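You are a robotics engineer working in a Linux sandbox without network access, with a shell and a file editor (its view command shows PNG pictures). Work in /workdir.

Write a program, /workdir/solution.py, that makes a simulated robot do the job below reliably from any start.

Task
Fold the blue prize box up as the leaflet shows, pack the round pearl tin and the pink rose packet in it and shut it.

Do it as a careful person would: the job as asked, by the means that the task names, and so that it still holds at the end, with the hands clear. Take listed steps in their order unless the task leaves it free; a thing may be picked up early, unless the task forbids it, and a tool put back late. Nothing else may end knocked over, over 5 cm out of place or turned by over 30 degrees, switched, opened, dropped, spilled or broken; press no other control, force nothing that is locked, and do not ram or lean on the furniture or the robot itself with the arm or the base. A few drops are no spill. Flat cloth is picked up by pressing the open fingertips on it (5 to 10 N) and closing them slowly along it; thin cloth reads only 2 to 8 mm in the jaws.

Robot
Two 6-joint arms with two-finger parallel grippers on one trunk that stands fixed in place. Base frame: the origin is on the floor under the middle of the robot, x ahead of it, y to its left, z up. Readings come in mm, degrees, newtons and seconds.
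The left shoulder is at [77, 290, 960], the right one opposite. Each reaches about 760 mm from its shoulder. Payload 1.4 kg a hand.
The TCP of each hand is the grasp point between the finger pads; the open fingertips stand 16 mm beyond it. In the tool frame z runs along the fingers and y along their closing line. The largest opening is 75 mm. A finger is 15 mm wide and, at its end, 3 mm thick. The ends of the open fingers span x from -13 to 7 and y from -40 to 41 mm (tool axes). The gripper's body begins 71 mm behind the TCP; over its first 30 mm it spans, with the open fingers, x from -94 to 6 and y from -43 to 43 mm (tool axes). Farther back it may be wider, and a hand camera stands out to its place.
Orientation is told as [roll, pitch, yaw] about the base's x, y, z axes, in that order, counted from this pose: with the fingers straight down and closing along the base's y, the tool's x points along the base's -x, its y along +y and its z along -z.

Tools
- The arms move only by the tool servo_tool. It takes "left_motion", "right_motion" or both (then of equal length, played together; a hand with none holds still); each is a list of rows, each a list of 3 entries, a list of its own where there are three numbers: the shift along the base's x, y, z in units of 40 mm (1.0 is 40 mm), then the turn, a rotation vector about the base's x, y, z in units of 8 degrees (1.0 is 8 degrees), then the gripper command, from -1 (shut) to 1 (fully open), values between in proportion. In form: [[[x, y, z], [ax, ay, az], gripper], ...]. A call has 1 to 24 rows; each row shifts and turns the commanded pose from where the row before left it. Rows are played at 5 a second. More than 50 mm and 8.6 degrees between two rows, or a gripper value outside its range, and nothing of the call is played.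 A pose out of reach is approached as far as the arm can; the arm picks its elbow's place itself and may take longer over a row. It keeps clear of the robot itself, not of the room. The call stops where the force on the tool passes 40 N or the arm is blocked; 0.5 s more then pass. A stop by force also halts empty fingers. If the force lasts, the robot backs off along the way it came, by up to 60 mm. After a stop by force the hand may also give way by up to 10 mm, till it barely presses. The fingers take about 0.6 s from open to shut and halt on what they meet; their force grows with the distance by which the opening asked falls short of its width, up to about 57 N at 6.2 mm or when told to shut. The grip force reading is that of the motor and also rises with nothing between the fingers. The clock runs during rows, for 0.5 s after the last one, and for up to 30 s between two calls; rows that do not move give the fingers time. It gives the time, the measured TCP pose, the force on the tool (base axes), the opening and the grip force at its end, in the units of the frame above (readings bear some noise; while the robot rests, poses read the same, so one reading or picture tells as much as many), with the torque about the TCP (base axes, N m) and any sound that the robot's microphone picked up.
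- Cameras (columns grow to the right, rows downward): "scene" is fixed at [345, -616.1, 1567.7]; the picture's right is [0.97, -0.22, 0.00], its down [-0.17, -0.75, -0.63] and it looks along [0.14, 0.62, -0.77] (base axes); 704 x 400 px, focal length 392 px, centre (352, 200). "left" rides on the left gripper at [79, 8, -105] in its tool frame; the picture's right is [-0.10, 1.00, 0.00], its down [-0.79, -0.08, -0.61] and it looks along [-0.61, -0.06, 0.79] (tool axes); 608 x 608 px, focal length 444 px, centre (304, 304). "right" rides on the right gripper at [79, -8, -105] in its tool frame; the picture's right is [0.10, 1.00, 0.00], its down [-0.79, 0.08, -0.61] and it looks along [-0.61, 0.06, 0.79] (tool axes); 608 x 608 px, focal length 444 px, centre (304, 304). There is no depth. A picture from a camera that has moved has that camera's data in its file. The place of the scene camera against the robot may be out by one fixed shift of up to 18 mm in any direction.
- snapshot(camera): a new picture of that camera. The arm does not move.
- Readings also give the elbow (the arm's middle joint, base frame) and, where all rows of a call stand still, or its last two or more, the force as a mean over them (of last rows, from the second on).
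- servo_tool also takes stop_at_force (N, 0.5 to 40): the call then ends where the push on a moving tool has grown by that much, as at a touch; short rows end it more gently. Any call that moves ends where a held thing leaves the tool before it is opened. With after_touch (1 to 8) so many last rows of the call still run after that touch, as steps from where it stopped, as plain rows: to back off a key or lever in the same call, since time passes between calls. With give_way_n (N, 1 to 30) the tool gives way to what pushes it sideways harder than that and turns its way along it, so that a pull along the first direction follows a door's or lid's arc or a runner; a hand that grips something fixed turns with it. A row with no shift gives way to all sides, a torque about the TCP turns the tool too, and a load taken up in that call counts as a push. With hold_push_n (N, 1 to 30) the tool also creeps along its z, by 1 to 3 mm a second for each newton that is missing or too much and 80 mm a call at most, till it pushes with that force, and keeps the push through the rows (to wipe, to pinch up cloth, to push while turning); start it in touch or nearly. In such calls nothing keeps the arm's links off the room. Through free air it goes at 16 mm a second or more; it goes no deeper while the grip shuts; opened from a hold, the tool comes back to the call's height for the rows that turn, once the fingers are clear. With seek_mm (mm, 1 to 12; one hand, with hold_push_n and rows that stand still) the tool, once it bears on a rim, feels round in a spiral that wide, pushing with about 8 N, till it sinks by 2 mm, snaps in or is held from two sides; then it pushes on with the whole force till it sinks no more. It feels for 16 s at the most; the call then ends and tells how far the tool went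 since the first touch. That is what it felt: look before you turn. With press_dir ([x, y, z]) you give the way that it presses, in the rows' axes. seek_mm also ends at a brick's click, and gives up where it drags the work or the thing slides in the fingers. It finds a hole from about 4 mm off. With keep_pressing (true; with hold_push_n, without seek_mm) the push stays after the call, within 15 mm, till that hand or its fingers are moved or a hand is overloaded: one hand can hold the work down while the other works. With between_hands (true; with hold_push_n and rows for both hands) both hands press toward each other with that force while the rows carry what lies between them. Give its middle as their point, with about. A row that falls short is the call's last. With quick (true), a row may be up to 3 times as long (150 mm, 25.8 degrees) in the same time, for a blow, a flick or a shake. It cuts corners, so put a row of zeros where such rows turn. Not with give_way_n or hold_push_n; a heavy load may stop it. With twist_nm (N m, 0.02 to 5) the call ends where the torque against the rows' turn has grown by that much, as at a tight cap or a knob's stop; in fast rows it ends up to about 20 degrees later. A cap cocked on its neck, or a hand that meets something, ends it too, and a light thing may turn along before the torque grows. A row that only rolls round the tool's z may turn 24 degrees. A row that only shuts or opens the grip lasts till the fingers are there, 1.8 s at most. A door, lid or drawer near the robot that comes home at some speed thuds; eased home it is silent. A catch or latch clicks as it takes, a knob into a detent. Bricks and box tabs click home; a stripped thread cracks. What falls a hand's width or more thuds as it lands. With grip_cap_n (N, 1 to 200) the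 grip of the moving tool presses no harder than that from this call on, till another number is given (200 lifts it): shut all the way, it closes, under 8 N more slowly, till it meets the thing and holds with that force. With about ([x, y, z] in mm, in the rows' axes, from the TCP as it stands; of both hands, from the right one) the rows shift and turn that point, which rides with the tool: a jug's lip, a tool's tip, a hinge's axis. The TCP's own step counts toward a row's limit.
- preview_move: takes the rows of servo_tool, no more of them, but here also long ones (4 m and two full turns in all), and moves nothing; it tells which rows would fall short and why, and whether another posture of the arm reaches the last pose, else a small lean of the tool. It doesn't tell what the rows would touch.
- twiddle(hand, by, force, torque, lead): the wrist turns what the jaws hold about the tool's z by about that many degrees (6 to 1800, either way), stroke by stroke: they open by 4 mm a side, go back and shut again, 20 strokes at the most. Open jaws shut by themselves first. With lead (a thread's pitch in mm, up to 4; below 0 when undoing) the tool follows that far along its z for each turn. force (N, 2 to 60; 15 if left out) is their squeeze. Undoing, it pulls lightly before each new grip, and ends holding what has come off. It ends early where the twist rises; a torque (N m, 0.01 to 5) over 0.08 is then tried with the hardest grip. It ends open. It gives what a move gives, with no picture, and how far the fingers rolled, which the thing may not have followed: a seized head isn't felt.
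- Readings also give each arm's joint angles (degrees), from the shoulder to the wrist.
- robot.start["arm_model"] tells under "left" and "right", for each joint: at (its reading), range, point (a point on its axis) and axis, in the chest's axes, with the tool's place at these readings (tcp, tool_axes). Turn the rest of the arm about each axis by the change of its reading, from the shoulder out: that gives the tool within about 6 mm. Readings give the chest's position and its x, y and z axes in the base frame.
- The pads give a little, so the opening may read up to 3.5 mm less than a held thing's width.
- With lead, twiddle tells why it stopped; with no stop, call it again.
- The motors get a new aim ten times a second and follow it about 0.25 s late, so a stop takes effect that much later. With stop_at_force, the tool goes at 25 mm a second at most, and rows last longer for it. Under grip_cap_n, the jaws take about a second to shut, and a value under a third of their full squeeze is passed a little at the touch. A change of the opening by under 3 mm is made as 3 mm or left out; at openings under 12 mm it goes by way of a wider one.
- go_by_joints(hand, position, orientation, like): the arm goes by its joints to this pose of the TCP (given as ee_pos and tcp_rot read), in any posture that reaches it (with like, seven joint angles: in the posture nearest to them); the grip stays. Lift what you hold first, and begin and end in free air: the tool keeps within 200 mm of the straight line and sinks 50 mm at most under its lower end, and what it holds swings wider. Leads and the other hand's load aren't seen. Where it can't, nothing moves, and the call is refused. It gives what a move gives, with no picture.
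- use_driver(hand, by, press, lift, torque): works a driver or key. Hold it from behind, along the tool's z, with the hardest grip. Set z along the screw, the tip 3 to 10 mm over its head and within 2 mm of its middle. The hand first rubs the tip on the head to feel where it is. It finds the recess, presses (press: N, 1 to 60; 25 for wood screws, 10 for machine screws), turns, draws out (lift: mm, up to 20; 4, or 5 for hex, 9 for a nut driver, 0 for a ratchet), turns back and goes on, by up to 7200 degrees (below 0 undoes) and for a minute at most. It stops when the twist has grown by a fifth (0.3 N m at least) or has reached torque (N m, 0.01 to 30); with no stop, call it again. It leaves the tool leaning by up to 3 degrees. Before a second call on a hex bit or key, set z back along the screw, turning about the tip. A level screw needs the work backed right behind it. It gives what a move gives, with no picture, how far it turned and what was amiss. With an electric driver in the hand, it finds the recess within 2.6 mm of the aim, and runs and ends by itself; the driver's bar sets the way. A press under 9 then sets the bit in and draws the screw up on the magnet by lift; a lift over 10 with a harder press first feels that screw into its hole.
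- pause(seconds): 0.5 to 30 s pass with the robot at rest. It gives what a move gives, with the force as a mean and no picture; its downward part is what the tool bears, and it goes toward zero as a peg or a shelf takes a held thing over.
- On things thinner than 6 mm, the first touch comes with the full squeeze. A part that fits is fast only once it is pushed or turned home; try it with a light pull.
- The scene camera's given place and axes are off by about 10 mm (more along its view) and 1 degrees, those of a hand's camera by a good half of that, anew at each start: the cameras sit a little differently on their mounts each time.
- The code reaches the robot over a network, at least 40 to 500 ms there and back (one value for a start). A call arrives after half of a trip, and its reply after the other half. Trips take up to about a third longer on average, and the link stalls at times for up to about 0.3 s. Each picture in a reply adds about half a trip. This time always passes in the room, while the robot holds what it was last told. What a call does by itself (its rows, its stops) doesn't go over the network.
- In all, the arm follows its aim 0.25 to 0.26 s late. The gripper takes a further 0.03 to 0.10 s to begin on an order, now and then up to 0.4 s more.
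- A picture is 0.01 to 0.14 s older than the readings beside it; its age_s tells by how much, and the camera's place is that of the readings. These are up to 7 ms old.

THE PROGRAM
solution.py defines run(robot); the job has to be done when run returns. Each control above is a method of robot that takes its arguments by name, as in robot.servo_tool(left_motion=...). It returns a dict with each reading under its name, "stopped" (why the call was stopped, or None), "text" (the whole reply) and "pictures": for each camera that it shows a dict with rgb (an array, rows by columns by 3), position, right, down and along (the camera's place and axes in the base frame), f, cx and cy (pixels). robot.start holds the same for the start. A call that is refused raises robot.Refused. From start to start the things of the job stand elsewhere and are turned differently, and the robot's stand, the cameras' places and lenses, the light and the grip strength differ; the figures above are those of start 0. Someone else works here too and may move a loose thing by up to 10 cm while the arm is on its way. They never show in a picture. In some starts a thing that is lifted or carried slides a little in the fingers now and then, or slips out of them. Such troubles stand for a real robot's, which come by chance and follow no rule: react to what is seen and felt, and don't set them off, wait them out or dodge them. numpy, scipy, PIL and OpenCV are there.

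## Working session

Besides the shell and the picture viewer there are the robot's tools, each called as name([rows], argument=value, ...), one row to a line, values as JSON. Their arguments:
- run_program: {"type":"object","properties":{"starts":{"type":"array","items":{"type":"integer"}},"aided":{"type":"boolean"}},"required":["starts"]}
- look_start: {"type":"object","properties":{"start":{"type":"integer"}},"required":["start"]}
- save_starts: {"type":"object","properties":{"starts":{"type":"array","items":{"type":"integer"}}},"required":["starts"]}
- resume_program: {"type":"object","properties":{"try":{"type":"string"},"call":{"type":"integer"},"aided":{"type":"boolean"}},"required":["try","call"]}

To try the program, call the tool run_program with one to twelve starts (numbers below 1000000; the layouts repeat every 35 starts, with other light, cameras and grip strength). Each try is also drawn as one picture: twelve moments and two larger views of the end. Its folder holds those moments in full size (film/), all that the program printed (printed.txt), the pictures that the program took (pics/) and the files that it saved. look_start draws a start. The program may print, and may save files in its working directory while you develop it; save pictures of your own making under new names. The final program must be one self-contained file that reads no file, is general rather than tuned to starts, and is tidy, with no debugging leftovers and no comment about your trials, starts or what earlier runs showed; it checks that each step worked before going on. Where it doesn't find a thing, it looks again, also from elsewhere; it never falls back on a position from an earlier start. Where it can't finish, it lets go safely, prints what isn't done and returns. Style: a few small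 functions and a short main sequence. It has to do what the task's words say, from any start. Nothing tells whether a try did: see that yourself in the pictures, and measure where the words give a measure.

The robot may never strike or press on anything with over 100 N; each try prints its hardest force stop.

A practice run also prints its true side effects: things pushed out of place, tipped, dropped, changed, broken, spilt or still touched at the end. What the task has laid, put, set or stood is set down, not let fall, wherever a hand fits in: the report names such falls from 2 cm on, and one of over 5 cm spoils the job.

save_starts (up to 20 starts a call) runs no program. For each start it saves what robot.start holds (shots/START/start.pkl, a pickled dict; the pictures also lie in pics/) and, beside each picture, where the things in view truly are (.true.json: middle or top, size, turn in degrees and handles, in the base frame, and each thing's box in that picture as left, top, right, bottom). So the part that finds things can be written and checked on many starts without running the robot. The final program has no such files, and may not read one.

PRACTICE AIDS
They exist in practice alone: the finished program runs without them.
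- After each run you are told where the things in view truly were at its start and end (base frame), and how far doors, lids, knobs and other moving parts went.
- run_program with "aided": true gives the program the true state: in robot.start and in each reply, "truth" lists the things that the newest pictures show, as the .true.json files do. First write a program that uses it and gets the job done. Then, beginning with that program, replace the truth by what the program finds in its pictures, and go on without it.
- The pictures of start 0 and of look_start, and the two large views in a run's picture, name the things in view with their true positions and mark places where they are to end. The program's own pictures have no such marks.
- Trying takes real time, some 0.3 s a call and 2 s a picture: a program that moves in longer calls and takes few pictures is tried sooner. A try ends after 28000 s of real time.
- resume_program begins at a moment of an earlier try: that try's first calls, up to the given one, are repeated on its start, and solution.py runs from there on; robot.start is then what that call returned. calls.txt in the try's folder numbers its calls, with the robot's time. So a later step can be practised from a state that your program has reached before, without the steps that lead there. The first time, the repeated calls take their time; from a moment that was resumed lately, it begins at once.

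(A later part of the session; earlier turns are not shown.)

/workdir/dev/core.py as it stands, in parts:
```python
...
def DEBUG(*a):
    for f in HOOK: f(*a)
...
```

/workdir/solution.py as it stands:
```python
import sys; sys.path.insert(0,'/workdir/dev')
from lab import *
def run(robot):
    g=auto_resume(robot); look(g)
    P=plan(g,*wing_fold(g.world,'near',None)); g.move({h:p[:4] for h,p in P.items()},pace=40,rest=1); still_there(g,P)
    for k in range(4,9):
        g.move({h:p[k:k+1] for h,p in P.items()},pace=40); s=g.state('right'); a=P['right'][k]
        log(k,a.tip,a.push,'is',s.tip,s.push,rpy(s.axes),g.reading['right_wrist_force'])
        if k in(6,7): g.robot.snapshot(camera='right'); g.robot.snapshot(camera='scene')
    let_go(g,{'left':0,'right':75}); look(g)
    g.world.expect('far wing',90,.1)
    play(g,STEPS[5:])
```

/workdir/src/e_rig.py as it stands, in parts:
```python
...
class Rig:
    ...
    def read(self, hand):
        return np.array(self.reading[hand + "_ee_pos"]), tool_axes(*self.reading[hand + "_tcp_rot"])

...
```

```bash
cd /workdir; cat src/i_jobs.py src/j_pack.py src/k_main.py
```

```text
# ---------------------------------------------------------------- the leaflet's steps, each as a choice of jobs

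ENDS = {"far": 1, "near": -1}
FRONT = ["front", "rim", "inner", "far front ear", "near front ear"]


def swing(crease, start, top, lift):
    """Steps that fold a panel past its place and hold it there, since it springs back by two fifths."""
    angles = np.linspace(start, top, int((top - start) / 18) + 2)[1:]
    steps = [({crease: angle}, np.interp(angle, (50, 100, 150), (lift, 3.2, 4)), np.interp(angle, (25, 55, 90), (6.5, 4, 0)), 3)
             for angle in angles]
    return [({crease: start}, 0, np.interp(start, (30, 80), (5, 0)), 3)] + steps + [(*steps[-1][:3], 25)]


def sliding(world, pose):
    """Drags the flat card to a pose under two fingers."""
    origin, frame = world.box()
    shift, yaw = (vec(*pose[:2], origin[2]) - origin) @ frame, pose[2] - world["box"][5]

    def dragging(hand, spot):
        way = turn(Z * yaw) @ spot + shift - spot
        pull, end = 2.8 * unit(way) - 5 * Z, spot + 1.15 * way + 5 * unit(way)
        middle = turn(Z * yaw * 0.6) @ spot + shift * 0.6

        def route(axes):
            rows = np.linalg.norm(way) // 40 + 2
            return [Aim(spot + 4 * Z, axes), Aim(spot, axes, push=-5 * Z), Aim(middle, axes, 0, pull, rows),
                    Aim(end, axes, 0, pull, rows), Aim(end, axes)]
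        return route, pressing(spot, hand, None)[1], raised_card(world["creases"])
    return [{"left": dragging("left", vec(-20, 110 if world.angle("front") < 5 else 30, 2)),
             "right": dragging("right", vec(-20, -230, 2))}]


def side_tilt(world, end):
    """Starts a side's crease: the side is held on the table while the card is lifted by the opposite one."""
    flip, side, other = ENDS[end], end + " side", "near side" if end == "far" else "far side"
    bent = world.angle(other)
    steps = [({side: angle, other: bent + give}, *rest) for angle, give, *rest in (
        (0, 0, 0, 6, 3), (2, 1, 0.4, 6, 3), (4, 1.5, 0.8, 6, 3), (7, 2, 1.1, 6, 4), (10, 2.5, 1.2, 6, 4), (14, 3, 1.3, 6, 4),
        (22, 3, 1.3, 5.5, 5), (32, 4, 1.3, 5, 4), (43, 4, 1.4, 4.5, 4), (43, 4, 1.4, 4.5, 10), (28, 3, 0.8, 4, 3),
        (15, 1, 0.4, 3, 3))]
    return [fold_job(world, roles, partial(sweeping, opening=opening), other,
                     (-139.4 * flip, 30 * HANDS[roles[0]]), steps, (105 * flip, 15 * HANDS[roles[1]]), 12, side)
            for roles, opening in product(ROLES, (0, 75) if bent > 8 else [75])]


def side_fold(world, end, depth):
    side = end + " side"
    return [fold_job(world, roles, partial(sweeping, depth=depth, opening=opening), side,
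                     (139.4 * ENDS[end], 40 * HANDS[roles[0]]), swing(side, world.angle(side), 138, 3.8),
                     (0, 20 * HANDS[roles[1]]), 16) for roles, opening in product(ROLES, (0, 75))]


def ear_fold(world, ear):
    side, (_, way, _) = PANELS[ear][:2]
    flip, roles, start = ENDS[ear.split()[0]], ROLES[int(way < 0)], world.angle(ear)
    steps = [({ear: angle, side: 85}, 1.5, 0, 3) for angle in np.linspace(start, 150, 6)[1:]]
    steps = [({ear: start}, 0, 0, 3)] + steps + [(steps[-1][0], 1.3, 0, 20)]
    return [fold_job(world, roles, partial(swinging, hand=roles[0]), ear, (137.5 * flip, 117 * way), steps,
                     (93.5 * flip, -50 * way), 6, holding=clamping)]


def front_roll(world):
    start = max(world.angle("front"), 11)
    if world.angle("rim") + world.angle("inner") > 35:
        stroke, panel, spot, holding = rolling_again, "front", 115, partial(clamping, lean=0)
        steps = [({"front": angle}, lift, 0, 4) for angle, lift in np.linspace((start, 0.5), (90, 5), 4)]
    else:
        stroke, panel, spot, holding = rolling, "inner", 182.4, lifting
        steps = [(start, 0, 0, 4, 3), (start - 3, 5, 1.5, 5, 3), (start, 6, 2.2, 5.5, 3)] + [step for step in (
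            (26, 8.5, 3.2, 5.5, 4), (45, 8.5, 3, 4, 3), (62, 8, 2.5, 2, 3), (76, 8, 2.3, 0, 3)) if step[0] > start]
        steps = [({"front": front, "rim": give, "inner": give}, *rest) for front, give, *rest in steps]
    return [fold_job(world, ROLES[0], stroke, panel, (0, spot), steps, (94 * flip, -35), 12, holding=holding)
            for flip in (1, -1)]


def rim_press(world):
    """Presses the rolled front wall's tabs into their slots."""
    def route(axes):
        return [Aim((0, 78, 58), axes), Aim((0, 78, 51), axes, push=-5 * Z, rows=4),
                Aim((0, 78, 51), axes, push=-10 * Z, rows=4)]
    return [{"left": (route, stances(-Y, (0, 10), SIDEWAYS[:3], [0]), raised_card(world["creases"], without=FRONT))}]


def carrying(world, pose):
    """Takes the box to a pose by its front wall."""
    origin, frame = world.box()
    shift, yaw = (vec(*pose[:2], origin[2]) - origin) @ frame, pose[2] - world["box"][5]
    moves = [(shift * share, turn(Z * yaw * share)) for share in (1 / 3, 2 / 3, 1)]
    return [{"left": (*handling((0, 78), moves), raised_card(world["creases"], without=FRONT))}]


def wing_tilt(world, end):
    """Starts a wing's crease: the wing is held on the table while the box is tipped onto it."""
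    flip, wing = ENDS[end], end + " wing"
    moves = [about(vec(90 * flip, 0, 1.3), Y * flip * angle) for angle in (0, 15, 30, 45, 45, 30, 22, 15, 8, 0)]
    press, choices = pressing((105 * flip, -215), "right", -12 * Z)
    card = np.concatenate([raised_card(with_angles(world["creases"], {wing: angle}), wing) for angle in (0, 22, 45)])
    return [{"left": (*handling((0, 78), moves, 15), raised_card(world["creases"], without=FRONT)),
             "right": (lambda axes: press(axes)[:1] + press(axes), choices, card)}]


def wing_fold(world, end, depth):
    flip, wing = ENDS[end], end + " wing"
    return [fold_job(world, ROLES[1], partial(sweeping, depth=depth, opening=opening), wing, (126.9 * flip, -205),
                     swing(wing, world.angle(wing), 153, 4.6), (offset * flip, -170), 11)
            for opening, offset in ((0, 10), (75, 0))]


def back_tilt(world):
    """Starts the back wall's crease by tipping the tray onto it, which leaves the lid raised off the table."""
    moves = [about(vec(0, -HALF_Y, 1.3), X * angle) for angle in (15, 30, 45, 45, 30, 15, 5, 0)]
    return [{"left": (*handling((HALF_X * flip, -10), moves, 15), raised_card(world["creases"], without=[end + " side"]))}
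            for end, flip in ENDS.items()]


def flap_fold(world):
    start = max(world.angle("flap"), 28)
    steps = [({"flap": start}, 0, 0, 3)] * 2 + [({"flap": start}, 4.2, 4, 3)] + swing("flap", start, 122, 4.2)[1:]
    steps = [({**angles, "back": 0, "lid": 0}, *rest) for angles, *rest in steps]
    return [fold_job(world, ROLES[1], partial(sweeping, depth=16, rising=0.15, backs=(35, 28, 42)), "flap", (0, -322.7),
                     steps, (0, -205), 13, holding=rocking)]


def back_fold(world):
    """Stands the back wall up and starts the lid's crease, while the front wall is held."""
    back, lid = world.angle("back"), world.angle("lid")
    steps = [(back, lid, 0, 0, 3)] + [(angle, lid + give, 1, 0.8, 4)
                                      for angle, give in ((25, 4), (45, 8), (65, 10), (85, 12)) if angle > back + 5]
    steps += [(90, 22, 1.5, 0.3, 4), (90, 32, 1.6, 0.3, 4), (90, 32, 1.6, 0.3, 15), (75, 26, 0.5, 0, 4), (52, 18, 0, 0, 4)]

    def holding(axes):
        place = Aim((0, 78, 26), axes, 40)
        return [place, place.but(opening=0, rows=5), place.but(opening=0, push=-3 * Z)]
    return lid_job(world, partial(sweeping, depth=22, rising=0.25, backs=(35, 28, 42), inset=70), -282.7, steps,
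                   holding, stances(-Y, [0], SIDEWAYS[:5], (90, -90)))


def lid_shut(world):
    """Lowers the lid against a stop at the front wall, which then tucks the flap in."""
    start = vec(world.angle("back"), world.angle("lid"), 0, 0)
    steps = [(*step, 4) for step in np.linspace(start, (90, max(55, start[1] + 3), 2, 0), 5)] + [
        (90, 64, 2.7, 0, 4), (90, 70, 2.7, 0, 4), (90, 70, 2.2, 0, 1), (90, 70, 2.2, 0, 1), (90, 70, 2.6, -0.6, 1),
        (90, 70, 4, -2.4, 1), (90, 75, 4.1, -2.7, 4), (90, 80, 3.9, -3, 4), (90, 81, 3.4, 0, 1), (90, 85, 5, 0, 4),
        (90, 88, 5, 0, 4)]

    def tucking(axes):
        stop = Aim((0, 88, 36), axes, 70, -0.1 * Z)
        return [stop.but(10 * Y, push=0 * Z)] + [stop] * 8 + [Aim((0, y, z), axes, 70, -push * Z, rows) for y, z, push, rows in (
            (108, 40, 0, 1), (108, 86, 0, 1), (85, 78, 0.1, 4), (68, 72, 0.1, 5), (70, 61, 0.1, 1), (72, 58, 0.1, 1),
            (100, 60, 0, 1))]
    return lid_job(world, spanning, -192, steps, tucking, stances(-Y, (25, 32, 18), [0], [0]))


def lid_job(world, stroke, spot, steps, route, choices):
    """A job in which the right hand moves back wall and lid, and the left one works at the front wall."""
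    steps = [({"back": back, "lid": lid}, *rest) for back, lid, *rest in steps]
    job = fold_job(world, ROLES[1], stroke, "lid", (0, spot), steps, (0, 0), 0)
    return [{**job, "left": (route, choices, raised_card(world["creases"], without=FRONT + ["flap"]))}]


# ---------------------------------------------------------------- the tin and the packet

INSIDE = vec(-82, -72), vec(82, 66)         # corners of the floor that wings and flap leave free
IN_BOX = {"pearl tin": [(42, 25), (-42, 25), (45, -30), (-45, -30)],
          "rose packet": [(-20, -32, 0), (-30, -10, 135), (-38, -3, 90), (20, -32, 0), (38, -3, 90), (0, 28, 0)]}


def outline_of(gift, pose):
    outline = GIFTS[gift][2]
    return np.c_[outline, [20] * len(outline)] @ turn(Z * pose[2]).T + (*pose[:2], TABLE)


def gift_radius(gift):
    return np.linalg.norm(GIFTS[gift][2], axis=1).max()


def find_gift(rig, gift, shots):
    """Notes where a gift lies, looking from other places if these shots do not show it."""
    (thing, yaws, _), middle = GIFTS[gift], vec(480, np.mean(rig.table.ys), 0)
    for pose in (None, *HIGH_LOOKOUTS[:2], *SPARE_LOOKOUTS):
        shots = shots + shots_from(rig, pose) if pose else shots
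        rig.gifts[gift], score = rig.world.search(shots, thing, middle, (276, 456), yaws, table=rig.table)
        DEBUG(rig, 'gift', (gift, rig.gifts[gift], score))
        if score > 0.6:
            return
    raise Failed(f"the {gift} is not to be seen")


def is_packed(rig, gift):
    origin, frame = rig.world.box()
    outline = ((outline_of(gift, rig.gifts[gift]) - origin) @ frame)[:, :2]
    return np.all((outline > INSIDE[0]) & (outline < INSIDE[1]))


def moving_gift(rig, gift, hand, target, spin, cost):
    """The job of taking a gift to a place in the base frame, turned by spin."""
    (origin, frame), pose = rig.world.box(), rig.gifts[gift]
    start, end = (vec((*pose[:2], TABLE), (*target, TABLE)) - origin) @ frame
    others = [(outline_of(name, place) - origin) @ frame for name, place in rig.gifts.items() if name != gift]
    card = np.concatenate([raised_card(rig.world["creases"]), *others])
    shares = np.linspace(0, 1, 11)
    gaps = cdist(card[:, :2], (start + np.outer(shares, end - start))[:, :2]) - gift_radius(gift) - 15
    heights = np.max(card[:, 2:] - 2 * np.maximum(gaps, 0), axis=0, initial=0) + 15

    def route(axes):
        low = Aim(start + Z * (4 + 37 * abs(axes[2, 1]) + 4 * abs(axes[2, 0])), axes, 75)
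        shut = low.but(opening=0, rows=6)
        way = [shut.but((end - start) * share + height * Z, axes=turn(Z * spin * share) @ axes)
               for share, height in zip(shares, heights)]
        down = way[-1].but((CARD - 2 - heights[-1]) * Z, rows=3)
        return [low.but(-55 * axes[:, 2]), low.but(rows=4), shut, *way, down.but(7 * Z), down, down.but(opening=64, rows=4),
                way[-1].but(opening=64), above(way[-1].but(opening=64), np.max(card[:, 2]) + 5)]
    inward = unit((arm_root(hand) - origin - frame @ start) * (1, 1, 0)) @ frame
    lengthwise = turn(Z * pose[2])[:, 0] @ frame
    aheads = [turn(Z * yaw) @ inward for yaw in (0, 40, -40)] if gift == "pearl tin" else [lengthwise, -lengthwise]
    choices = [(cost + extra + (axes[2, 1] * 8) ** 2, axes) for ahead in aheads
               for extra, axes in stances(ahead, (0, 12, -12, -24, -36), (0, 7, -7, 13, -13), [0])]
    return {hand: (route, choices, card)}


def move_gift(rig, gift, targets):
    """One try at taking a gift to the first of these targets (x, y and maybe yaw) that suits a hand."""
    pose = rig.gifts[gift]
    for target, hand in product(targets, sorted(HANDS, key=lambda hand: -HANDS[hand] * pose[1])):
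        spins = (target[2] - pose[2]) % 180 - vec(0, 180) if len(target) > 2 else (0, 40, -40)
        with suppress(Failed):
            path = plan(rig, *[moving_gift(rig, gift, hand, target[:2], spin, (spin / 90) ** 2) for spin in spins])[hand]
            break
    else:
        raise Failed(f"the hands cannot get at the {gift}")
    rig.go(hand, *path[:APPROACH], pace=40, rest=1)
    seen, score = rig.world.search([rig.shot(hand)], GIFTS[gift][0], pose, (24, 24), np.divide(GIFTS[gift][1], 5), 6)
    DEBUG(rig, 'gift', (gift, seen, score))
    if score > 0.5:
        shift = vec(*(seen - pose)[:2], 0) @ rig.world.box()[1]
        rig.go(hand, *[aim.but(shift, rows=aim.rows) for aim in path[APPROACH + 1:APPROACH + 4]], grip_cap_n=20)
        DEBUG(rig, hand, 'grip', {})
        if not (36 < rig.state(hand).opening < 58 and rig.go(hand, *path[APPROACH + 4:-2])):
            let_go(rig, {hand: 75})
    rig.go(hand, above(rig.in_box(rig.aim[hand]), path[-1].tip[2]), grip_cap_n=200)
    find_gift(rig, gift, [rig.shot(hand), *look(rig)])


def pack(rig, gift):
    origin, frame = rig.world.box()
    targets = [(*(origin + frame @ vec(x, y, 0))[:2], *np.add(yaw, rig.world["box"][5])) for x, y, *yaw in IN_BOX[gift]]
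    others = np.concatenate([outline_of(name, pose) for name, pose in rig.gifts.items() if name != gift])
    move_gift(rig, gift, [target for target in targets if cdist(outline_of(gift, (*target, 0)), others).min() > 9])


def working_zone(rig, first=0):
    """Points that the card covers now, on its way to where it is folded and there; the first poses are left out."""
    stops = rig.world.state[BOX_POSE], rig.place, rig.place + (0, 25, 0)
    poses = [pose for start, end in zip(stops, stops[1:]) for pose in np.linspace(start, end, 4)][first:]
    return cKDTree(np.concatenate([FACE_POINT @ turn(Z * yaw).T + (x, y, TABLE + 18) for x, y, yaw in poses]))


def is_aside(rig, gift):
    return working_zone(rig, first=1).query(outline_of(gift, rig.gifts[gift]))[0].min() > 18


def put_aside(rig, gift):
    pose, radius = rig.gifts[gift], gift_radius(gift)
    spots = grid(np.arange(max(rig.table.edge + radius + 20, 280), 620, 15), rig.table.ys[::4], [TABLE + 20])
    others = [(*place[:2], TABLE) for name, place in rig.gifts.items() if name != gift]
    spare = np.min([rig.table.room(spots) - 20, working_zone(rig).query(spots)[0] - 35, cdist(spots, others)[:, 0] - 90], axis=0)
    reach = cdist(spots[:, :2], [arm_root(hand)[:2] for hand in HANDS]).min(axis=1)
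    costs = np.linalg.norm(spots[:, :2] - pose[:2], axis=1) + 3 * np.maximum(reach - 480, 0) + 30 * np.maximum(radius - spare, 0)
    move_gift(rig, gift, spots[np.argsort(costs)[:24:4], :2])


# ---------------------------------------------------------------- the job

TRAY_PLACE, LID_PLACE = (139.4, 15), (126.9, 80)    # how far the flat edges reach from the middle, and the best y
TRAY = {"front": 89.5, "rim": 81, "inner": 98, "far side": 90, "near side": 90, "far front ear": 90, "near front ear": 90}


def folding_place(rig, reach, y):
    """Where both hands get at the card, with its near edge either well over the table's edge or well inside it."""
    xs = np.arange(355.0, 440)
    overhang = rig.table.edge - (xs - reach)
    room = np.min(rig.table.ends[np.abs(rig.table.ys - y + 70) < 230]) - xs - reach
    costs = (np.abs(xs - 390) + 30 * np.maximum(18 - np.abs(overhang), 0) + 5 * np.maximum(rig.table.edge + 55 - xs, 0)
             + 2 * np.maximum(32 - room, 0))
    return vec(xs[np.argmin(costs)], y, 0)


def hook_depth(rig, end, spot):
    """How far a finger may reach below an edge of the flat card, if that hangs over the table's edge."""
    origin, frame = rig.world.box()
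    return 10 if (origin + frame @ vec(spot[0] * ENDS[end], spot[1], 0))[0] < rig.table.edge else None


def until(done, what, attempt, tries=4):
    for _ in range(tries):
        if done():
            return
        DEBUG(None, 'step', what)
        attempt()
    if not done():
        raise Failed(what + " did not come off")


def bring_box(rig, slack=(9, 18, 3.5)):
    """Brings the box to its place, unless it lies that near it."""
    def attempt():
        moving = carrying if rig.world.angle("front") > 78 else sliding
        if follow(rig, plan(rig, *moving(rig.world, rig.place))):
            way = np.abs(rig.place - rig.world.state[BOX_POSE])
            rig.world.reset(BOX_POSE, rig.place, 3 + 0.15 * way + 0.03 * way.max())
        look(rig)
    until(lambda: np.all(np.abs(rig.world.state[BOX_POSE] - rig.place) < slack), "moving the box", attempt, tries=5)


def work(rig, jobs, changes=()):
    """Does one of the jobs that come into question and looks at what has come of it."""
    bring_box(rig, slack=(20, 40, 9))
    follow(rig, plan(rig, *jobs(rig.world)))
    return look(rig, changes)


def crease(rig, name, least, rest, jobs, **others):
    """Works a crease until it stays at the least angle; rest is where it should come to lie."""
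    until(lambda: rig.world.angle(name) > least, "folding the " + name, partial(work, rig, jobs, {name: rest, **others}))


def raise_sides(rig):
    def depth(end):
        return hook_depth(rig, end, (139.4, 0))
    for end in ENDS:
        if depth(end) is None:
            crease(rig, end + " side", 6, 11, lambda world: side_tilt(world, end))
    for end in ENDS:
        crease(rig, end + " side", 74, 81, lambda world: side_fold(world, end, depth(end)))


def lock_front(rig):
    crease(rig, "front", 78, 90, front_roll, **TRAY)
    rig.world.lock(TRAY)
    if "click" not in rig.heard:
        work(rig, rim_press)


def raise_wings(rig):
    for end in ENDS:
        if hook_depth(rig, end, (126.9, -205)) is None:
            crease(rig, end + " wing", 7, 14, lambda world: wing_tilt(world, end))
    for end in ENDS:
        crease(rig, end + " wing", 85, 93, lambda world: wing_fold(world, end, hook_depth(rig, end, (126.9, -205))))


def prepare(rig):
    shots = survey(rig)
    rig.table = Table(rig.world, shots)
    rig.obstacles, rig.place = rig.table.obstacles(), folding_place(rig, *TRAY_PLACE)
    for gift in GIFTS:
        find_gift(rig, gift, shots)
    park(rig)
    for gift in GIFTS:
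        until(partial(is_aside, rig, gift), f"putting the {gift} aside", partial(put_aside, rig, gift))
    bring_box(rig)


def fold_ears(rig):
    for ear in ("far front ear", "near front ear", "far back ear", "near back ear"):
        crease(rig, ear, 82, 89, partial(ear_fold, ear=ear))


def move_for_lid(rig):
    rig.place = folding_place(rig, *LID_PLACE)
    bring_box(rig)


def raise_lid(rig):
    rig.place[0] = max(rig.place[0], rig.table.edge + 100)
    bring_box(rig)
    crease(rig, "back", 8, 14, back_tilt)
    crease(rig, "flap", 55, 69, flap_fold)
    crease(rig, "back", 35, 44, back_fold, lid=13)


def pack_gifts(rig):
    for gift in GIFTS:
        until(partial(is_packed, rig, gift), f"packing the {gift}", partial(pack, rig, gift), tries=5)


def shut_box(rig):
    crease(rig, "lid", 85, 92, lid_shut, back=89, flap=88)


STEPS = prepare, raise_sides, fold_ears, lock_front, move_for_lid, raise_wings, raise_lid, pack_gifts, shut_box


def run(robot):
    rig, left = Rig(robot), list(STEPS)
    try:
        while left:
            left[0](rig)
            del left[0]
    except (Failed, robot.Refused) as trouble:
        print(f"Stopped: {trouble}. Not done:", ", ".join(step.__name__.replace("_", " ") for step in left))
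        with suppress(Failed, robot.Refused):
            let_go(rig, dict.fromkeys(HANDS, 75))
            park(rig)
```

```bash
cd /workdir; cat src/c_vision.py; cat dev/lab.py dev/core.py dev/stub.py dev/L dev/ed.py dev/points.txt
```

```text
# ---------------------------------------------------------------- pictures

class View:
    """A pinhole camera at a known pose."""

    def __init__(self, picture, position, axes):
        self.position, self.axes = position, axes
        self.focal, self.centre = picture["f"], vec(picture["cx"], picture["cy"])

    def local(self, points):
        return (points - self.position) @ self.axes

    def pixels(self, points):
        local = self.local(points)
        return local[..., :2] / np.maximum(local[..., 2:], 1.0) * self.focal + self.centre

    def rays(self, pixels):
        return unit(np.c_[(pixels - self.centre) / self.focal, np.ones(len(pixels))] @ self.axes.T)


def given_pose(picture):
    axes = np.array([picture["right"], picture["down"], picture["along"]]).T
    return np.array(picture["position"], float), Rotation.from_matrix(axes).as_matrix()


def camera_mount(start, hand):
    """The pose of a hand's camera in the tool frame, as the robot gives it."""
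    (position, axes), tool = given_pose(start["pictures"][hand]), tool_axes(*start[hand + "_tcp_rot"])
    return tool.T @ (position - start[hand + "_ee_pos"]), tool.T @ axes


def sample(image, pixels):
    pixels = (np.asarray(pixels) - 0.5).astype(np.float32)
    if pixels.ndim == 2:
        return sample(image, pixels[None] + 0.5)[0] if len(pixels) else np.zeros((0,) + image.shape[2:])
    return cv2.remap(image, pixels, None, cv2.INTER_LINEAR, borderMode=cv2.BORDER_REPLICATE)


def smooth(picture, sigma=0.9):
    return cv2.GaussianBlur(picture["rgb"].astype(np.float32), (0, 0), sigma)


def tint_of(rgb):
    """Red and blue against green, which is much the same in light and shade."""
    logs = np.log(rgb + 4)
    return logs[..., ::2] - logs[..., 1:2]


def wood_tint(picture):
    """The tint that a camera gives the table, from a picture that shows much of it."""
    rgb = smooth(picture).reshape(-1, 3)
    tints = tint_of(rgb[rgb[:, 0] > np.median(rgb[:, 0])])
    warmth = tints[:, 0] - tints[:, 1]
    return np.median(tints[warmth > np.percentile(warmth, 95) - 0.22], axis=0)


def ridge_points(image, least):
    """Places and uphill directions of the steps in a one-channel image."""
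    gx, gy = cv2.Sobel(image, -1, 1, 0) / 8, cv2.Sobel(image, -1, 0, 1) / 8
    slope = np.hypot(gx, gy)
    found = cv2.Canny((gx * 16).astype(np.int16), (gy * 16).astype(np.int16), 16 * least, 24 * least, L2gradient=True)
    v, u = np.nonzero(np.pad(found[3:-3, 3:-3], 3))
    v, u = v[::len(v) // 30000 + 1], u[::len(v) // 30000 + 1]
    pixels, normals = np.c_[u, v] + 0.5, unit(np.c_[gx[v, u], gy[v, u]])
    before, at, after = sample(slope, pixels - normals), slope[v, u], sample(slope, pixels + normals)
    peak = np.clip(0.5 * (before - after) / np.minimum(before - 2 * at + after, -1e-3), -1, 1)
    return pixels + normals * peak[:, None], normals


def gripper_mask(picture, view, opening):
    """The pixels that a hand hides from its own camera, whose view is given in the tool frame."""
    finger = vec((6, 0, 16), (-3, 0, 16), (6, 3, 16), (6, 0, -71), (6, 26, -71), (-85, 0, -71), (-85, 26, -71))
    parts = [(finger + Y * opening / 2) * (1, side, 1) for side in (1, -1)] + [grid((-94, 6), (-200, 200), (-57, -110))]
    mask = np.zeros(picture["rgb"].shape[:2], np.uint8)
    for corners in parts:
        cv2.fillConvexPoly(mask, cv2.convexHull(view.pixels(corners).astype(np.int32)), 1)
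    return np.pad(cv2.dilate(mask, np.ones((17, 17), np.uint8))[4:-4, 4:-4], 4, constant_values=1) > 0


WOOD, BLUE, PINK, PALE, HIDDEN = range(5)
TINTS = np.float32([(0, 0), (-0.57, 0.68), (0.12, 0.45), (-0.16, 0.3)])     # as against that of the wood


class Shot:
    """A hand camera's picture, with the kind of surface at each pixel and the places where blue card ends."""

    def __init__(self, hand, picture, wood, hidden):
        self.hand, self.picture = hand, picture
        rgb = smooth(picture)
        unlike = np.linalg.norm((tint_of(rgb) - wood)[:, :, None] - TINTS, axis=-1)
        self.kinds = np.where(hidden, HIDDEN, np.argmin(unlike * (1.5, 1, 1, 1), axis=-1)).astype(np.uint8)
        pixels, normals = ridge_points(rgb[..., 0] - 0.6 * rgb[..., 2], 1.5)
        inside = np.min([sample(unlike[..., BLUE], pixels - k * normals) for k in (2.5, 5, 8)], axis=0)
        outside = np.max([sample(unlike[..., BLUE], pixels + k * normals) for k in (1, 2.5)], axis=0)
        keep = (inside < 0.25) & (outside > np.maximum(inside + 0.15, 0.25))
        self.edges, self.normals = pixels[keep], normals[keep]

    def kind_at(self, pixels):
        cells = np.clip(pixels, 0, np.subtract(self.kinds.shape[::-1], 1)).astype(int)
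        return self.kinds[cells[..., 1], cells[..., 0]]

    def nearest_edges(self, pixels, normals, lever):
        """For each expected bit of edge, the nearest seen one that faces the same way, and how far off it is."""
        seen = np.r_[np.c_[self.edges, self.normals * lever], [[1e4] * 4]]
        gaps, nearest = cKDTree(seen).query(np.c_[pixels, normals * lever])
        return seen[nearest, :2], gaps


def card_depths(eye, rays, turns, shifts):
    """How far each ray goes till it meets the folded card."""
    depths = np.full(len(rays), np.inf)
    for k, (frame, shift) in enumerate(zip(turns, shifts)):
        start, ways = (eye - shift) @ frame, rays @ frame
        for height in (0, CARD):
            lengths = (height - start[2]) / (ways[:, 2] + 1e-12)
            hit = (lengths > 0) & (panel_at(start + lengths[:, None] * ways) == k)
            depths[hit] = np.minimum(depths, lengths)[hit]
    return depths


def expected_edges(shot, view, angles):
    """The edge samples at which blue should end in a view, against the background or against a raw cut edge:
    indices, pixels, outward directions and lengths."""
    turns, shifts = fold(angles)[:2]
    frames = turns[EDGE_PANEL]
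    points = np.einsum("nij,nj->ni", frames, EDGE_POINT) + shifts[EDGE_PANEL]
    steps = np.einsum("nij,nj->ni", frames, EDGE_STEP)
    cut, face = unit(np.cross(steps, frames[:, :, 2])), frames[:, :, 2] * np.sign(EDGE_POINT[:, 2:] - 1)
    sight, pixels = view.position - points, view.pixels(points)
    cut_shows, face_shows = np.sum(sight * cut, axis=1) > 0, np.sum(sight * face, axis=1) > 0
    along = view.pixels(points + steps) - pixels
    normals = unit(along)[:, ::-1] * (1, -1)
    widths = np.sum((view.pixels(points - CARD * face) - pixels) * normals, axis=1)
    outward = np.sign(np.sum((view.pixels(points + cut + face) - pixels) * normals, axis=1))
    outward = np.where(cut_shows & face_shows, np.sign(widths), outward)
    index = np.flatnonzero((cut_shows | face_shows) & (shot.kind_at(pixels) != HIDDEN))
    beyond = pixels[index] + (2.5 * outward[:, None] * normals)[index]
    depths = card_depths(view.position, view.rays(beyond), turns, shifts)
    outline = np.isinf(depths) & (cut_shows != face_shows)[index]
    raw = (EDGE_IS_CUT & cut_shows & (np.abs(widths) > 1.3))[index] & np.isfinite(depths)
    raw &= (depths > np.linalg.norm(sight[index], axis=1) - 4) & (points[index, 2] > 12)
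    normals = normals[index] * np.where(outline, outward[index], np.sign(widths[index]))[:, None]
    index = index[outline | raw]
    return index, pixels[index], normals[outline | raw], np.linalg.norm(along[index], axis=1)


def find_fingertip(picture, view, side, opening, reach=48):
    """How far a finger's end is from where a view in the tool frame expects it (pixels), and how clear it is."""
    corners = vec((6, 6.6, -4), (6, 2.4, 15), (6, 1.6, 16), (6, 0, 16), (-3, 0, 16), (-23, 0, -4))
    corners = view.pixels((corners + Y * opening / 2) * (1, side, 1))
    shade = np.log(smooth(picture) + 8)
    gx, gy = cv2.Sobel(shade, -1, 1, 0) / 8, cv2.Sobel(shade, -1, 0, 1) / 8
    shifts = np.stack(np.meshgrid(*[np.arange(-reach, reach, 0.5)] * 2), axis=-1)
    scores = []
    for a, b in zip(corners, corners[1:]):
        normal = unit(b - a)[::-1] * (1, -1)
        for point in np.linspace(a, b, int(np.linalg.norm(b - a) / 3) + 4)[1:-1]:
            step = sample(gx, shifts + point) * normal[0] + sample(gy, shifts + point) * normal[1]
            along = sample(gx, shifts + point) * normal[1] - sample(gy, shifts + point) * normal[0]
            excess = np.maximum(np.linalg.norm(step, axis=-1) - np.linalg.norm(along, axis=-1), 0)
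            scores.append(np.sqrt(excess))
    score = np.mean(scores, axis=0)
    best = np.unravel_index(np.argmax(score), score.shape)
    return shifts[best], score[best]


from core import *
LOG=open('log.txt','w')
def log(*a): print(*[np.round(x,1) if isinstance(x,(np.ndarray,float)) else x for x in a],file=LOG,flush=True)
TN={'front':'front wall','rim':'wall top','inner':'inner wall','back':'back wall','lid':'lid','flap':'lid flap'}
SH={n:''.join(w[0] for w in n.split()).upper() if ' ' in n else n for n in NAMES}
RIG=[]
_init=Rig.__init__
def _i(s,robot): RIG[:]=[s]; _init(s,robot)
Rig.__init__=_i
def slim(r): return {k:v for k,v in r.items() if k not in('pictures','truth')}
class Spy:
    """wraps the robot: counts calls, keeps truth and pictures"""
    def __init__(s,robot): s.r=robot; s.start=robot.start; s.Refused=robot.Refused; s.n=0; s.T={}; s.note(robot.start); Spy.me=s; s.t0=time.time()
    def note(s,r):
        for t in r.get('truth',[]): s.T[t['name']]=t
        s.seen={t['name'] for t in r.get('truth',[])}
    def __getattr__(s,name):
        def call(**k):
            r=getattr(s.r,name)(**k); s.n+=1; s.note(r); g=RIG[0]
            if name=='snapshot':
                with open('rec.pkl','ab') as f: pickle.dump(dict(cam=k['camera'],n=s.n,pic=r['pictures'][k['camera']],truth=dict(s.T),seen=s.seen,mirrored=isinstance(g.robot,Mirrored),rig={k:v for k,v in g.__dict__.items() if k not in('robot','reading')},reading=slim(g.reading)),f)
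            elif name=='preview_move':
                if 'fall short' in r['text']: log('   ?',r['text'].replace(' hand would fall short','').replace('the arm would meet ','').split('; short')[0][:90])
            else:
                for h in HANDS:
                    F=np.linalg.norm(r[h+'_wrist_force'])
                    if F>30: log('   F',s.n,h,np.round(r[h+'_wrist_force']))
                extra=[l.replace('out of reach, approached as far as the arm can','OOR') for l in r['text'].split('\n') if not any(l.startswith(x) for x in('stops so far','time_s','left_','right_','chest','left joints','right joints'))]
                if extra: log('   !',s.n,extra)
            return r
        return call
def true_angles(T,seen=None):
    mir=abs(T['blue prize box']['yaw'])<90; out={}
    for n in NAMES[1:]:
        t=TN.get(n) or n.replace('far','right' if mir else 'left').replace('near ','left ' if mir else 'right ').replace('wing','lid wing')
        t='blue prize box '+t
        if t in (seen if seen is not None else T): out[n]=T[t]['now']
    return out
def true_box(T):
    b=T['blue prize box']; mir=abs(b['yaw'])<90
    return vec(b['centre'][0],-b['centre'][1],-b['yaw']) if mir else vec(b['centre'][0],b['centre'][1],b['yaw']%360-180)
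def true_item(T,k):
    m=-1 if abs(T['blue prize box']['yaw'])<90 else 1; t=T.get({'tin':'round pearl tin','packet':'pink rose packet'}[k])
    return vec(t['centre'][0],m*t['centre'][1],m*t['yaw']) if t else vec(0,0,0)*np.nan
LAST={}
def show(rig,hand=None,tag=''):
    spy=Spy.me; a=[spy.n,tag]
    for h in ([hand] if isinstance(hand,str) else hand or []):
        st=rig.state(h); a+=[h[0]+'(%.0f,%.0f,%.0f)'%tuple(st.tip)]+(['o',st.opening] if abs(st.opening-rig.aim[h].opening)>2 else [])
    if 'blue prize box' in spy.T:
        b=spy.T['blue prize box']; now={SH[k]:v for k,v in true_angles(spy.T).items()}; now.update(zip(('x','y','yaw'),true_box(spy.T)),tilt=b['tilt'])
            if abs(v-(LAST.get(k,0) if hand else 0))>1.6: a.append(f'{k}={v:.0f}'); LAST[k]=v
    log(*a)
def rpy(R):
    z=-R[:,2]; return f"lean({np.degrees(np.arcsin(z[0])):.0f},{np.degrees(np.arcsin(z[1])):.0f}) yaw {np.degrees(np.arctan2(-R[1,0],-R[0,0])):.0f}"
def told(paths): log('plan',*[h[0]+' '+rpy(p[5].axes) for h,p in paths.items()]); return paths
VERB=[]
def hook(rig,kind,a,paths=None):
    spy=Spy.me; T=spy.T; aided='blue prize box' in T
    if kind=='step': log('==',spy.n,a,'t=%d'%RIG[0].reading['time_s'])
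    elif kind=='look':
        w=a[1]; A=true_angles(T,spy.seen) if aided else {}; p=w.state[BOX_POSE]
        log('look',spy.n,'%.2f'%a[0],'(%.0f,%.0f,%.0f)'%tuple(p),'e(%.0f,%.0f,%.1f)'%tuple(p-true_box(T)) if aided else '',*[f'{SH[k]}={w.angle(k):.0f}'+(f'/{A[k]:.0f}' if k in A else '') for k in NAMES[1:] if abs(w.angle(k)-rig.world.angle(k))>2.5 or abs(w.angle(k)-A.get(k,w.angle(k)))>3])
    elif kind=='glance':
        old=rig.world; d=[rig.state(h).tip for h in HANDS]; rig.world=a[1]; d=[rig.state(h).tip-t for h,t in zip(HANDS,d)]; rig.world=old
        log(' glance',spy.n,'%.2f'%a[0],int(a[2]),*['(%.1f,%.1f,%.1f)'%tuple(x) for x in d])
    elif kind=='gift':
        e=a[1]-true_item(T,a[0].split()[1]) if aided else vec(0,0,0); log('gift',spy.n,a[0].split()[1],'%.2f'%a[2],'(%.0f,%.0f,%.0f)'%tuple(a[1]),'e(%.0f,%.0f,%.0f)'%(*e[:2],(e[2]+90)%180-90))
    else: show(rig,[kind]+[h for h in paths if h!=kind],'. '+a)
HOOK.append(hook)
import core
_plan=core.plan
def plan(rig,*jobs):
    t=time.time(); P=_plan(rig,*jobs); log(' plan %.0fs'%(time.time()-t),*[h[0]+' '+rpy(p[5].axes)+' o%d'%p[5].opening for h,p in P.items()]); return P
core.plan=plan
def play(g,steps):
    try:
        for s in steps:
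            s(g)
            if s is prepare: log('table',g.table.edge,g.table.ys[[0,-1]],g.table.ends.min())
        log('DONE')
    except Failed as e: log('FAILED',e)
    show(g); log('real %.0f s'%(time.time()-Spy.me.t0))
def rundir(run): return sorted(glob.glob('/workdir/runs/'+('' if run=='-' else run)+'*'))[-1]
def records(run):
    with open(rundir(run)+'/rec.pkl','rb') as f:
        while True:
            try: r=pickle.load(f)
            except EOFError: return
            if r.get('mirrored'): r['cam']=OTHER[r['cam']]; r['pic']=Mirrored.__new__(Mirrored).flipped('',r['pic'])
            yield r
def resume(robot,run,n):
    """rebuilds the rig from the picture record of call n"""
    r=next(r for r in records(run) if r['n']==n); spy=Spy(robot); rig=Rig.__new__(Rig); rig.__dict__.update(r['rig']); RIG[:]=[rig]
    spy.T={**r['truth'],**spy.T}; rig.robot=Mirrored(spy) if r['mirrored'] else spy; rig.reading=r['reading']; spy.n=n
    return rig
def auto_resume(robot):
    """finds the record that fits robot.start among the points listed in dev/points.txt"""
    t=robot.start['time_s']; best=None
    for line in open('/workdir/dev/points.txt'):
        run,n=line.split(); r=next(r for r in records(run) if r['n']==int(n)); rd=r['reading']
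        d=abs(rd['time_s']-t)+abs(rd['right_ee_pos' if r['mirrored'] else 'left_ee_pos'][2]-robot.start['left_ee_pos'][2])
        if best is None or d<best[0]: best=d,run,int(n)
    log('resume',*best); return resume(robot,*best[1:])
_resume=resume
def resume(*a):
    g=_resume(*a); g.world.__dict__.setdefault('locked',[]); g.__dict__.setdefault('heard','')
    if g.world.angle('front')>78: g.world.lock(TRAY)
    return g
import glob,pickle,copy,time
HOOK=[]
def DEBUG(*a):
    for f in HOOK: f(*a)
for _f in sorted(glob.glob('/workdir/src/[a-y]_*.py')): exec(compile(open(_f).read(),_f,'exec'))
np.set_printoptions(suppress=True,linewidth=200)
def overlay(w,shot,gain=1.3):
    im=cv2.convertScaleAbs(shot.picture['rgb'],alpha=gain); v=w.box_view(shot); im[shot.kinds==HIDDEN]//=2; im[shot.kinds==HIDDEN,0]+=50
    for p in shot.edges.astype(int): im[p[1],p[0]]=(0,255,0)
    i,u,n,l=expected_edges(shot,v,w['creases']); gaps=shot.nearest_edges(u,n,8)[1] if len(u) else []
    for p,g in zip(u.astype(int),gaps): cv2.circle(im,tuple(map(int,p)),1,(255,255,0) if g<3 else (255,0,0),-1)
    return im[::-1,::-1].copy()
import sys; sys.path.insert(0,'/workdir/dev')
from lab import *
def run(robot):
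    play(Rig(Spy(robot)),STEPS)
#!/bin/bash
# L run [all]: short log; with a second argument "from,to" the full lines of those calls
cd /workdir
for d in $(ls -d runs/${1}*); do echo "#### $d"
if [ -z "$2" ]; then grep -v '^[0-9]* \. ' $d/log.txt | grep -v "${V:-^ plan\|^ glance}"; else awk -v a=${2%,*} -v b=${2#*,} '{n=($1+0>0)?$1:(($2+0>0&&$1!="plan")?$2:n)} n>=a&&n<=b' $d/log.txt; fi | sed 's/unseen.*//; s/\.0,/,/g; s/  */ /g; s/ x([^)]*)//; s/folding the //' | cut -c1-200 | awk '/^==/{printf "%s ",$0;next}1'; done
def sub(f,a,b):
    f='/workdir/src/'+f+'.py'; s=open(f).read(); assert s.count(a)>=1,(f,a); open(f,'w').write(s.replace(a,b))
def cut(f,a,b,new):
    f='/workdir/src/'+f+'.py'; s=open(f).read(); i=s.index(a); j=s.index(b,i+1) if b else len(s); open(f,'w').write(s[:i]+new+s[j:])
066_start15 168
066_start7 172
066_start5 190
066_start11 197
066_start22 195
070_start5 39
070_start5 331
```

```bash
cd /workdir; cat > dev/build.py <<'EOF'
"""src/*.py -> solution.py without the debug hooks"""
import glob,re
text=''.join(open(f).read() for f in sorted(glob.glob('/workdir/src/[a-y]_*.py')))
text=''.join(l for l in text.splitlines(True) if not l.lstrip().startswith('DEBUG(') and 'self.kinds = kinds' not in l)
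open('/workdir/solution.py','w').write(text.rstrip('\n')+'\n'); compile(text,'solution.py','exec'); print(text.count('\n'),'lines')
EOF
python dev/build.py; ls runs | tail -8; V='^ glance' bash dev/L 074 | head -70
```

```text
1686 lines
070_start11
070_start15
070_start22
070_start5
071_start5
072_start5
073_start5
074_start5
#### runs/074_start5
resume 0.8 070_start5 331
== 332 RESYNC left [-0.3 0.1 2.4] t=672 look 334 0.90 (390,83,-2) e(4,-16,-2.1)
 plan 7s r lean(-8,-30) yaw -85 o75 l lean(-0,20) yaw -0 o0
4 [ -99.2 -205. 28.1] [0. 0. 0.] is [-104.8 -207.7 26. ] [ 0.7 3.3 -3.6] lean(-7,-30) yaw -85 [1.5, -1.9, 4.6]
5 [ -99.2 -205. 16.1] [0. 0. 0.] is [-107. -208.9 13.7] [ 0.8 4.5 -4.7] lean(-7,-30) yaw -85 [0.2, 0.1, 3.0]
6 [ -97.4 -205. 8.1] [-0. -0. -3.] is [-109.6 -211. 6.7] [ 3.1 10.6 -13.1] lean(-5,-30) yaw -86 [-2.1, -3.5, 10.2]
7 [ -88.4 -204.9 8.1] [ 4.9 -0. -4. ] is [-108.3 -212.4 5.2] [ 8.6 10.6 -14.3] lean(-4,-30) yaw -87 [-3.4, -4.7, 7.6]
8 [ -84.6 -204.9 19. ] [7.6 0. 1. ] is [ -89.1 -212.8 15.2] [ 8.4 6. -4. ] lean(-6,-29) yaw -87 [-7, -2.6, -1.8]
look 353 0.88 (389,83,-1) e(4,-16,-2.2)
== 353 near wing t=704  plan 6s r lean(-8,-30) yaw -85 o75 l lean(-0,20) yaw -0 o0
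look 364 0.89 (389,83,-1) e(4,-16,-2.1) FW=86/82 NW=17/15
== 364 near wing t=730  plan 6s r lean(-7,-30) yaw -85 o75 l lean(-0,20) yaw -0 o0
== 384 RESYNC right [-0. 0.7 -2. ] t=777 look 386 0.91 (388,83,-1) e(4,-15,-1.7) NW=90/89
== 386 back t=777  plan 0s l lean(-0,27) yaw -90 o45
== 393 RESYNC left [-0.1 -0.7 -2. ] t=801 look 395 0.76 (383,84,-1) e(5,-15,-2.2) back=14/14
== 395 flap t=801  plan 4s r lean(-0,-34) yaw -0 o0 l lean(-0,20) yaw 28 o0
== 412 RESYNC right [ 0.6 0.8 -3.7] t=843 look 414 0.94 (383,84,-1) e(5,-16,-2.1) flap=64/64
== 414 back t=843  plan 1s r lean(-0,-35) yaw -0 o0 l lean(-0,-0) yaw 0 o40
look 432 0.61 (383,85,-1) e(5,-15,-2.1) back=44/44 lid=11/11
look 435 0.92 (384,85,-1) e(6,-15,-2.0) back=43/44 lid=12/11
== 435 packing the pearl tin t=882  plan 2s l lean(-14,2) yaw -41 o75
gift 438 tin 0.75 (349,291,0) e(15,-13,53)
look 446 0.73 (383,85,-1) e(5,-15,-2.0)
gift 446 tin 0.83 (428,107,0) e(7,-19,53)
== 446 packing the rose packet t=904  plan 1s r lean(-14,3) yaw -42 o75
gift 449 packet 0.78 (531,-385,-43) e(-5,-36,-1)
look 457 0.73 (382,84,-1) e(5,-16,-2.3)
gift 457 packet 0.64 (341,41,0) e(6,-22,-1)
== 457 packing the rose packet t=933  plan 1s l lean(-12,-0) yaw 1 o75
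gift 460 packet 0.87 (357,50,-1) e(22,-13,-2)
look 468 0.72 (381,85,-1) e(5,-15,-2.2)
gift 468 packet 0.65 (340,49,0) e(1,-20,-1)
== 468 packing the rose packet t=959  plan 1s l lean(-0,13) yaw 1 o75
gift 471 packet 0.81 (345,53,-2) e(6,-16,-3)
look 479 0.74 (381,85,-1) e(5,-15,-2.2)
gift 479 packet 0.86 (360,54,-3) e(7,-17,-3)
== 479 lid t=984  plan 1s r lean(-0,-42) yaw -0 o75 l lean(-0,25) yaw 90 o70
look 499 0.18 (381,95,-3) e(3,-69,-3.9) back=91/47 lid=92/21 flap=88/63 FW=84/78
look 502 0.41 (384,149,-1) e(6,-15,-2.2) back=46/47 lid=39/21 flap=79/63 FW=84/78 NW=82/89
look 505 0.89 (387,149,-1) e(9,-15,-2.1) lid=23/21 FW=81/78
== 505 lid t=1030 == 505 moving the box t=1030  plan 1s l lean(-15,-0) yaw -0 o45
== 511 RESYNC left [ 0.3 -0. -2.5] t=1051 look 513 0.68 (390,81,-0) e(4,-16,-2.0)
 plan 1s r lean(-0,-42) yaw -0 o75 l lean(-0,25) yaw 90 o70
== 531 RESYNC left [-0. -0.3 -2.1] t=1087 look 533 0.21 (393,93,-2) e(6,-64,-2.4) back=55/47 lid=36/21 flap=72/63
look 536 0.22 (393,91,-1) e(6,-66,-1.2) back=53/47 lid=37/21 flap=73/63 FW=80/77
look 539 0.90 (395,140,-2) e(8,-17,-2.0) lid=24/21
== 539 lid t=1097 == 539 moving the box t=1097  plan 1s l lean(-15,-0) yaw -0 o45
look 547 0.68 (392,81,-0) e(5,-16,-2.1) lid=21/20
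 plan 1s r lean(-0,-42) yaw -0 o75 l lean(-0,25) yaw 90 o70
look 567 0.90 (392,146,0) e(6,-16,-1.9) lid=24/21
== 567 lid t=1153 == 567 moving the box t=1153  plan 1s l lean(-15,-0) yaw -0 o45
== 573 RESYNC left [ 0.2 -0.2 -2.4] t=1174 look 575 0.68 (392,82,-0) e(5,-16,-2.3)
 plan 1s r lean(-0,-42) yaw -0 o75 l lean(-0,25) yaw 90 o70
== 593 RESYNC left [ 0.2 -0.2 -2.2] t=1210 look 595 0.90 (393,147,-1) e(6,-16,-1.8) lid=24/21
FAILED lid did not come off
595 front=90 rim=80 inner=99 back=47 lid=21 flap=63 FS=89 FFE=90 FBE=86 FW=75 NS=89 NFE=90 NBE=90 NW=89 x=387 y=163
real 466 s
```

```bash
cd /workdir; cat dev/dry.py dev/t5.py dev/v2.py; ls shots | tr '\n' ' '; ls runs/070_start5
```

```text
from lab import *
import lab,sys
lab.LOG=sys.stdout
START=pickle.load(open('/workdir/shots/15/start.pkl','rb'))
class Dummy: start=START
def dry(x,y,yaw,gap=None,**ang):
    g=Rig(Dummy()); w=g.world; w.state[w.part['box']]=(x,y,750,0,0,yaw); g.objection=lambda *p:''
    inv={v:k for k,v in SH.items()}
    for k,v in ang.items(): w.expect(inv[k],v,.3)
    for h in HANDS: g.aim[h]=lookout(h,*PARKED)
    if gap is not None:
        t=Table.__new__(Table); t.ys=np.arange(-440,440,4); t.ends=np.where(abs(t.ys+60)<260,x+139+gap,890); g.obstacles=t.obstacles()
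    return g
def diag(rig,*jobs):
    out=[]
    for job in jobs:
        L=[options(rig,h,*job[h]) for h in job]; s=' '.join(f'{h[0]}:{len(l)}' for h,l in zip(job,L))
        if len(L)==2 and all(L):
            C=sorted(product(*L),key=lambda c:c[0][0]+c[1][0])[:2500]; G=np.array([gap_between(c[0][2][::3],c[1][2][::3]) for c in C]); s+=f' maxgap {G.max():.0f}'
            for c,gp in zip(C,G):
                if gp>45: s+=f' cost {c[0][0]+c[1][0]:.1f} '+' | '.join(rpy(o[1][0].axes).replace('lean','').replace(' yaw ','') for o in c); break
        elif all(L): s+=' '+rpy(L[0][0][1][0].axes)
        out.append(s)
    return ' || '.join(out)
def cost(rig,jobs):
    C=[(sum(o[0] for o in c),c) for job in jobs for c in product(*[options(rig,h,*job[h]) for h in job])]
    for k,c in sorted(C,key=lambda c:c[0])[:6000]:
        if len(c)==1 or gap_between(c[0][2][::3],c[1][2][::3])>40: return round(k,1)
    return '--'
def why(rig,hand,route,choices,card,top=2):
    box=rig.world.box(); tree=cKDTree(np.r_[card@box[1].T+box[0],rig.obstacles]); R=[]
    for c,axes in choices:
        path=route(axes); aims=[a.placed(*box) for a in path+[above(path[0])]]; aims+=by_joints(hand,aims[-1],lookout(hand,*PARKED),9)[:5]; M={}
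        def put(k,v,i): M[k]=min(M.get(k,(99,0)),(round(v),i))
        for i,a in enumerate(aims):
            q=aim_angles(hand,a); p=q+give_per_newton(hand,q)@a.push; b=arm_balls(hand,q,a.opening)
            for j in range(6): put(f'q{j+1}',min(min(q[j],p[j])-JOINT_MIN[j],JOINT_MAX[j]-max(q[j],p[j])),i)
            put('body',body_gap(hand,b),i); put('card',2*np.min(tree.query(b[:,:3])[0]-b[:,3]),i); put('table',np.min((b[:,2]-b[:,3])[b[:,3]>11])-760,i)
            if a.push.any(): put('cbody',body_gap(hand,arm_balls(hand,p,a.opening))-6,i); put('lead',(MOST_LEAD-np.linalg.norm(joint_lines(hand,p)[2][0]+a.axes@TIP-a.tip))/2,i)
        R.append((sorted((v,k) for k,v in M.items())[:3],rpy(axes)))
    for r in sorted(R,reverse=True)[:top]: print('   ',hand,r[1],' '.join(f'{k}={v[0]}@{v[1]}' for v,k in r[0]))
def explain(rig,*jobs):
    for job in jobs:
        for h in job:
            if len(options(rig,h,*job[h]))<3: why(rig,h,*job[h])
    return diag(rig,*jobs)
UP=dict(FS=86,NS=86); EARS=dict(FS=89,NS=89,FFE=90,NFE=90,FBE=88,NBE=88); TRAY=dict(EARS,front=90,rim=81,inner=98); WINGS=dict(TRAY,FW=93,NW=93)
A={'tFhook':({},lambda w:side_tilt(w,'far')),'tFpry':({},lambda w:side_tilt(w,'far')),'tNpry':({},lambda w:side_tilt(w,'near')),'tN2':(dict(FS=11),lambda w:side_tilt(w,'near')),'tF2':(dict(NS=11),lambda w:side_tilt(w,'far')),
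 'sF':(dict(FS=11),lambda w:side_fold(w,'far',None)),'sNhook':(dict(FS=86),lambda w:side_fold(w,'near',10)),'sN':(dict(FS=86,NS=11),lambda w:side_fold(w,'near',None)),
 **{SH[e]:(UP,partial(ear_fold,ear=e)) for e in NAMES if 'ear' in e.split()},'roll':(EARS,front_roll),'rim':(TRAY,rim_press)}
B={'tFW':(TRAY,lambda w:wing_tilt(w,'far')),'tNW':(TRAY,lambda w:wing_tilt(w,'near')),'FW':(dict(TRAY,FW=14),lambda w:wing_fold(w,'far',None)),'NWhook':(dict(TRAY,FW=93),lambda w:wing_fold(w,'near',10)),'NW':(dict(TRAY,FW=93,NW=14),lambda w:wing_fold(w,'near',None)),
 'tB':(WINGS,back_tilt),'flap':(dict(WINGS,back=14),flap_fold),'back':(dict(WINGS,back=14,flap=70),back_fold),'shut':(dict(WINGS,back=44,lid=13,flap=70),lid_shut)}
from dry import *
import sh
for n,k in eval(sys.argv[1]):
    T=sh.shot(n)[1]; k=list(GIFTS)[k]
    g=dry(400,80,0,60,**dict(WINGS,back=44,lid=13,flap=70)); g.obstacles=np.zeros((1,3)); g.gifts={k:np.nan_to_num(true_item(T,k.split()[1])) for k in GIFTS}
    pose=g.gifts[k]; h='left' if pose[1]>0 else 'right'; print(n,k,pose)
    for x,y,*yaw in IN_BOX[k][:3]:
        for s in ([(yaw[0]-pose[2]+90)%180-90] if yaw else [0]): why(g,h,*moving_gift(g,k,h,(400+x,80+y),s,0)[h],top=1)
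from core import *
from ov import *
import sys
ims=[]
for a in sys.argv[3:]:
    run,n=a.split('/'); r=[r for r in load(run) if r['n']==int(n)][0]
    im=cv2.convertScaleAbs(r['pic']['rgb'] if r['cam']=='scene' else r['pic']['rgb'][::-1,::-1],alpha=1.4); cv2.putText(im,f"{a} {r['cam']}",(3,22),0,.8,(255,255,0),2); ims.append(im)
montage(ims,int(sys.argv[1]),float(sys.argv[2]))
0 1 10 11 12 13 14 15 16 17 18 19 2 20 21 22 23 24 25 26 27 28 29 3 30 31 32 33 34 4 5 6 7 8 9 calls.txt
film
film.png
log.txt
pics
printed.txt
rec.pkl
solution.py
```

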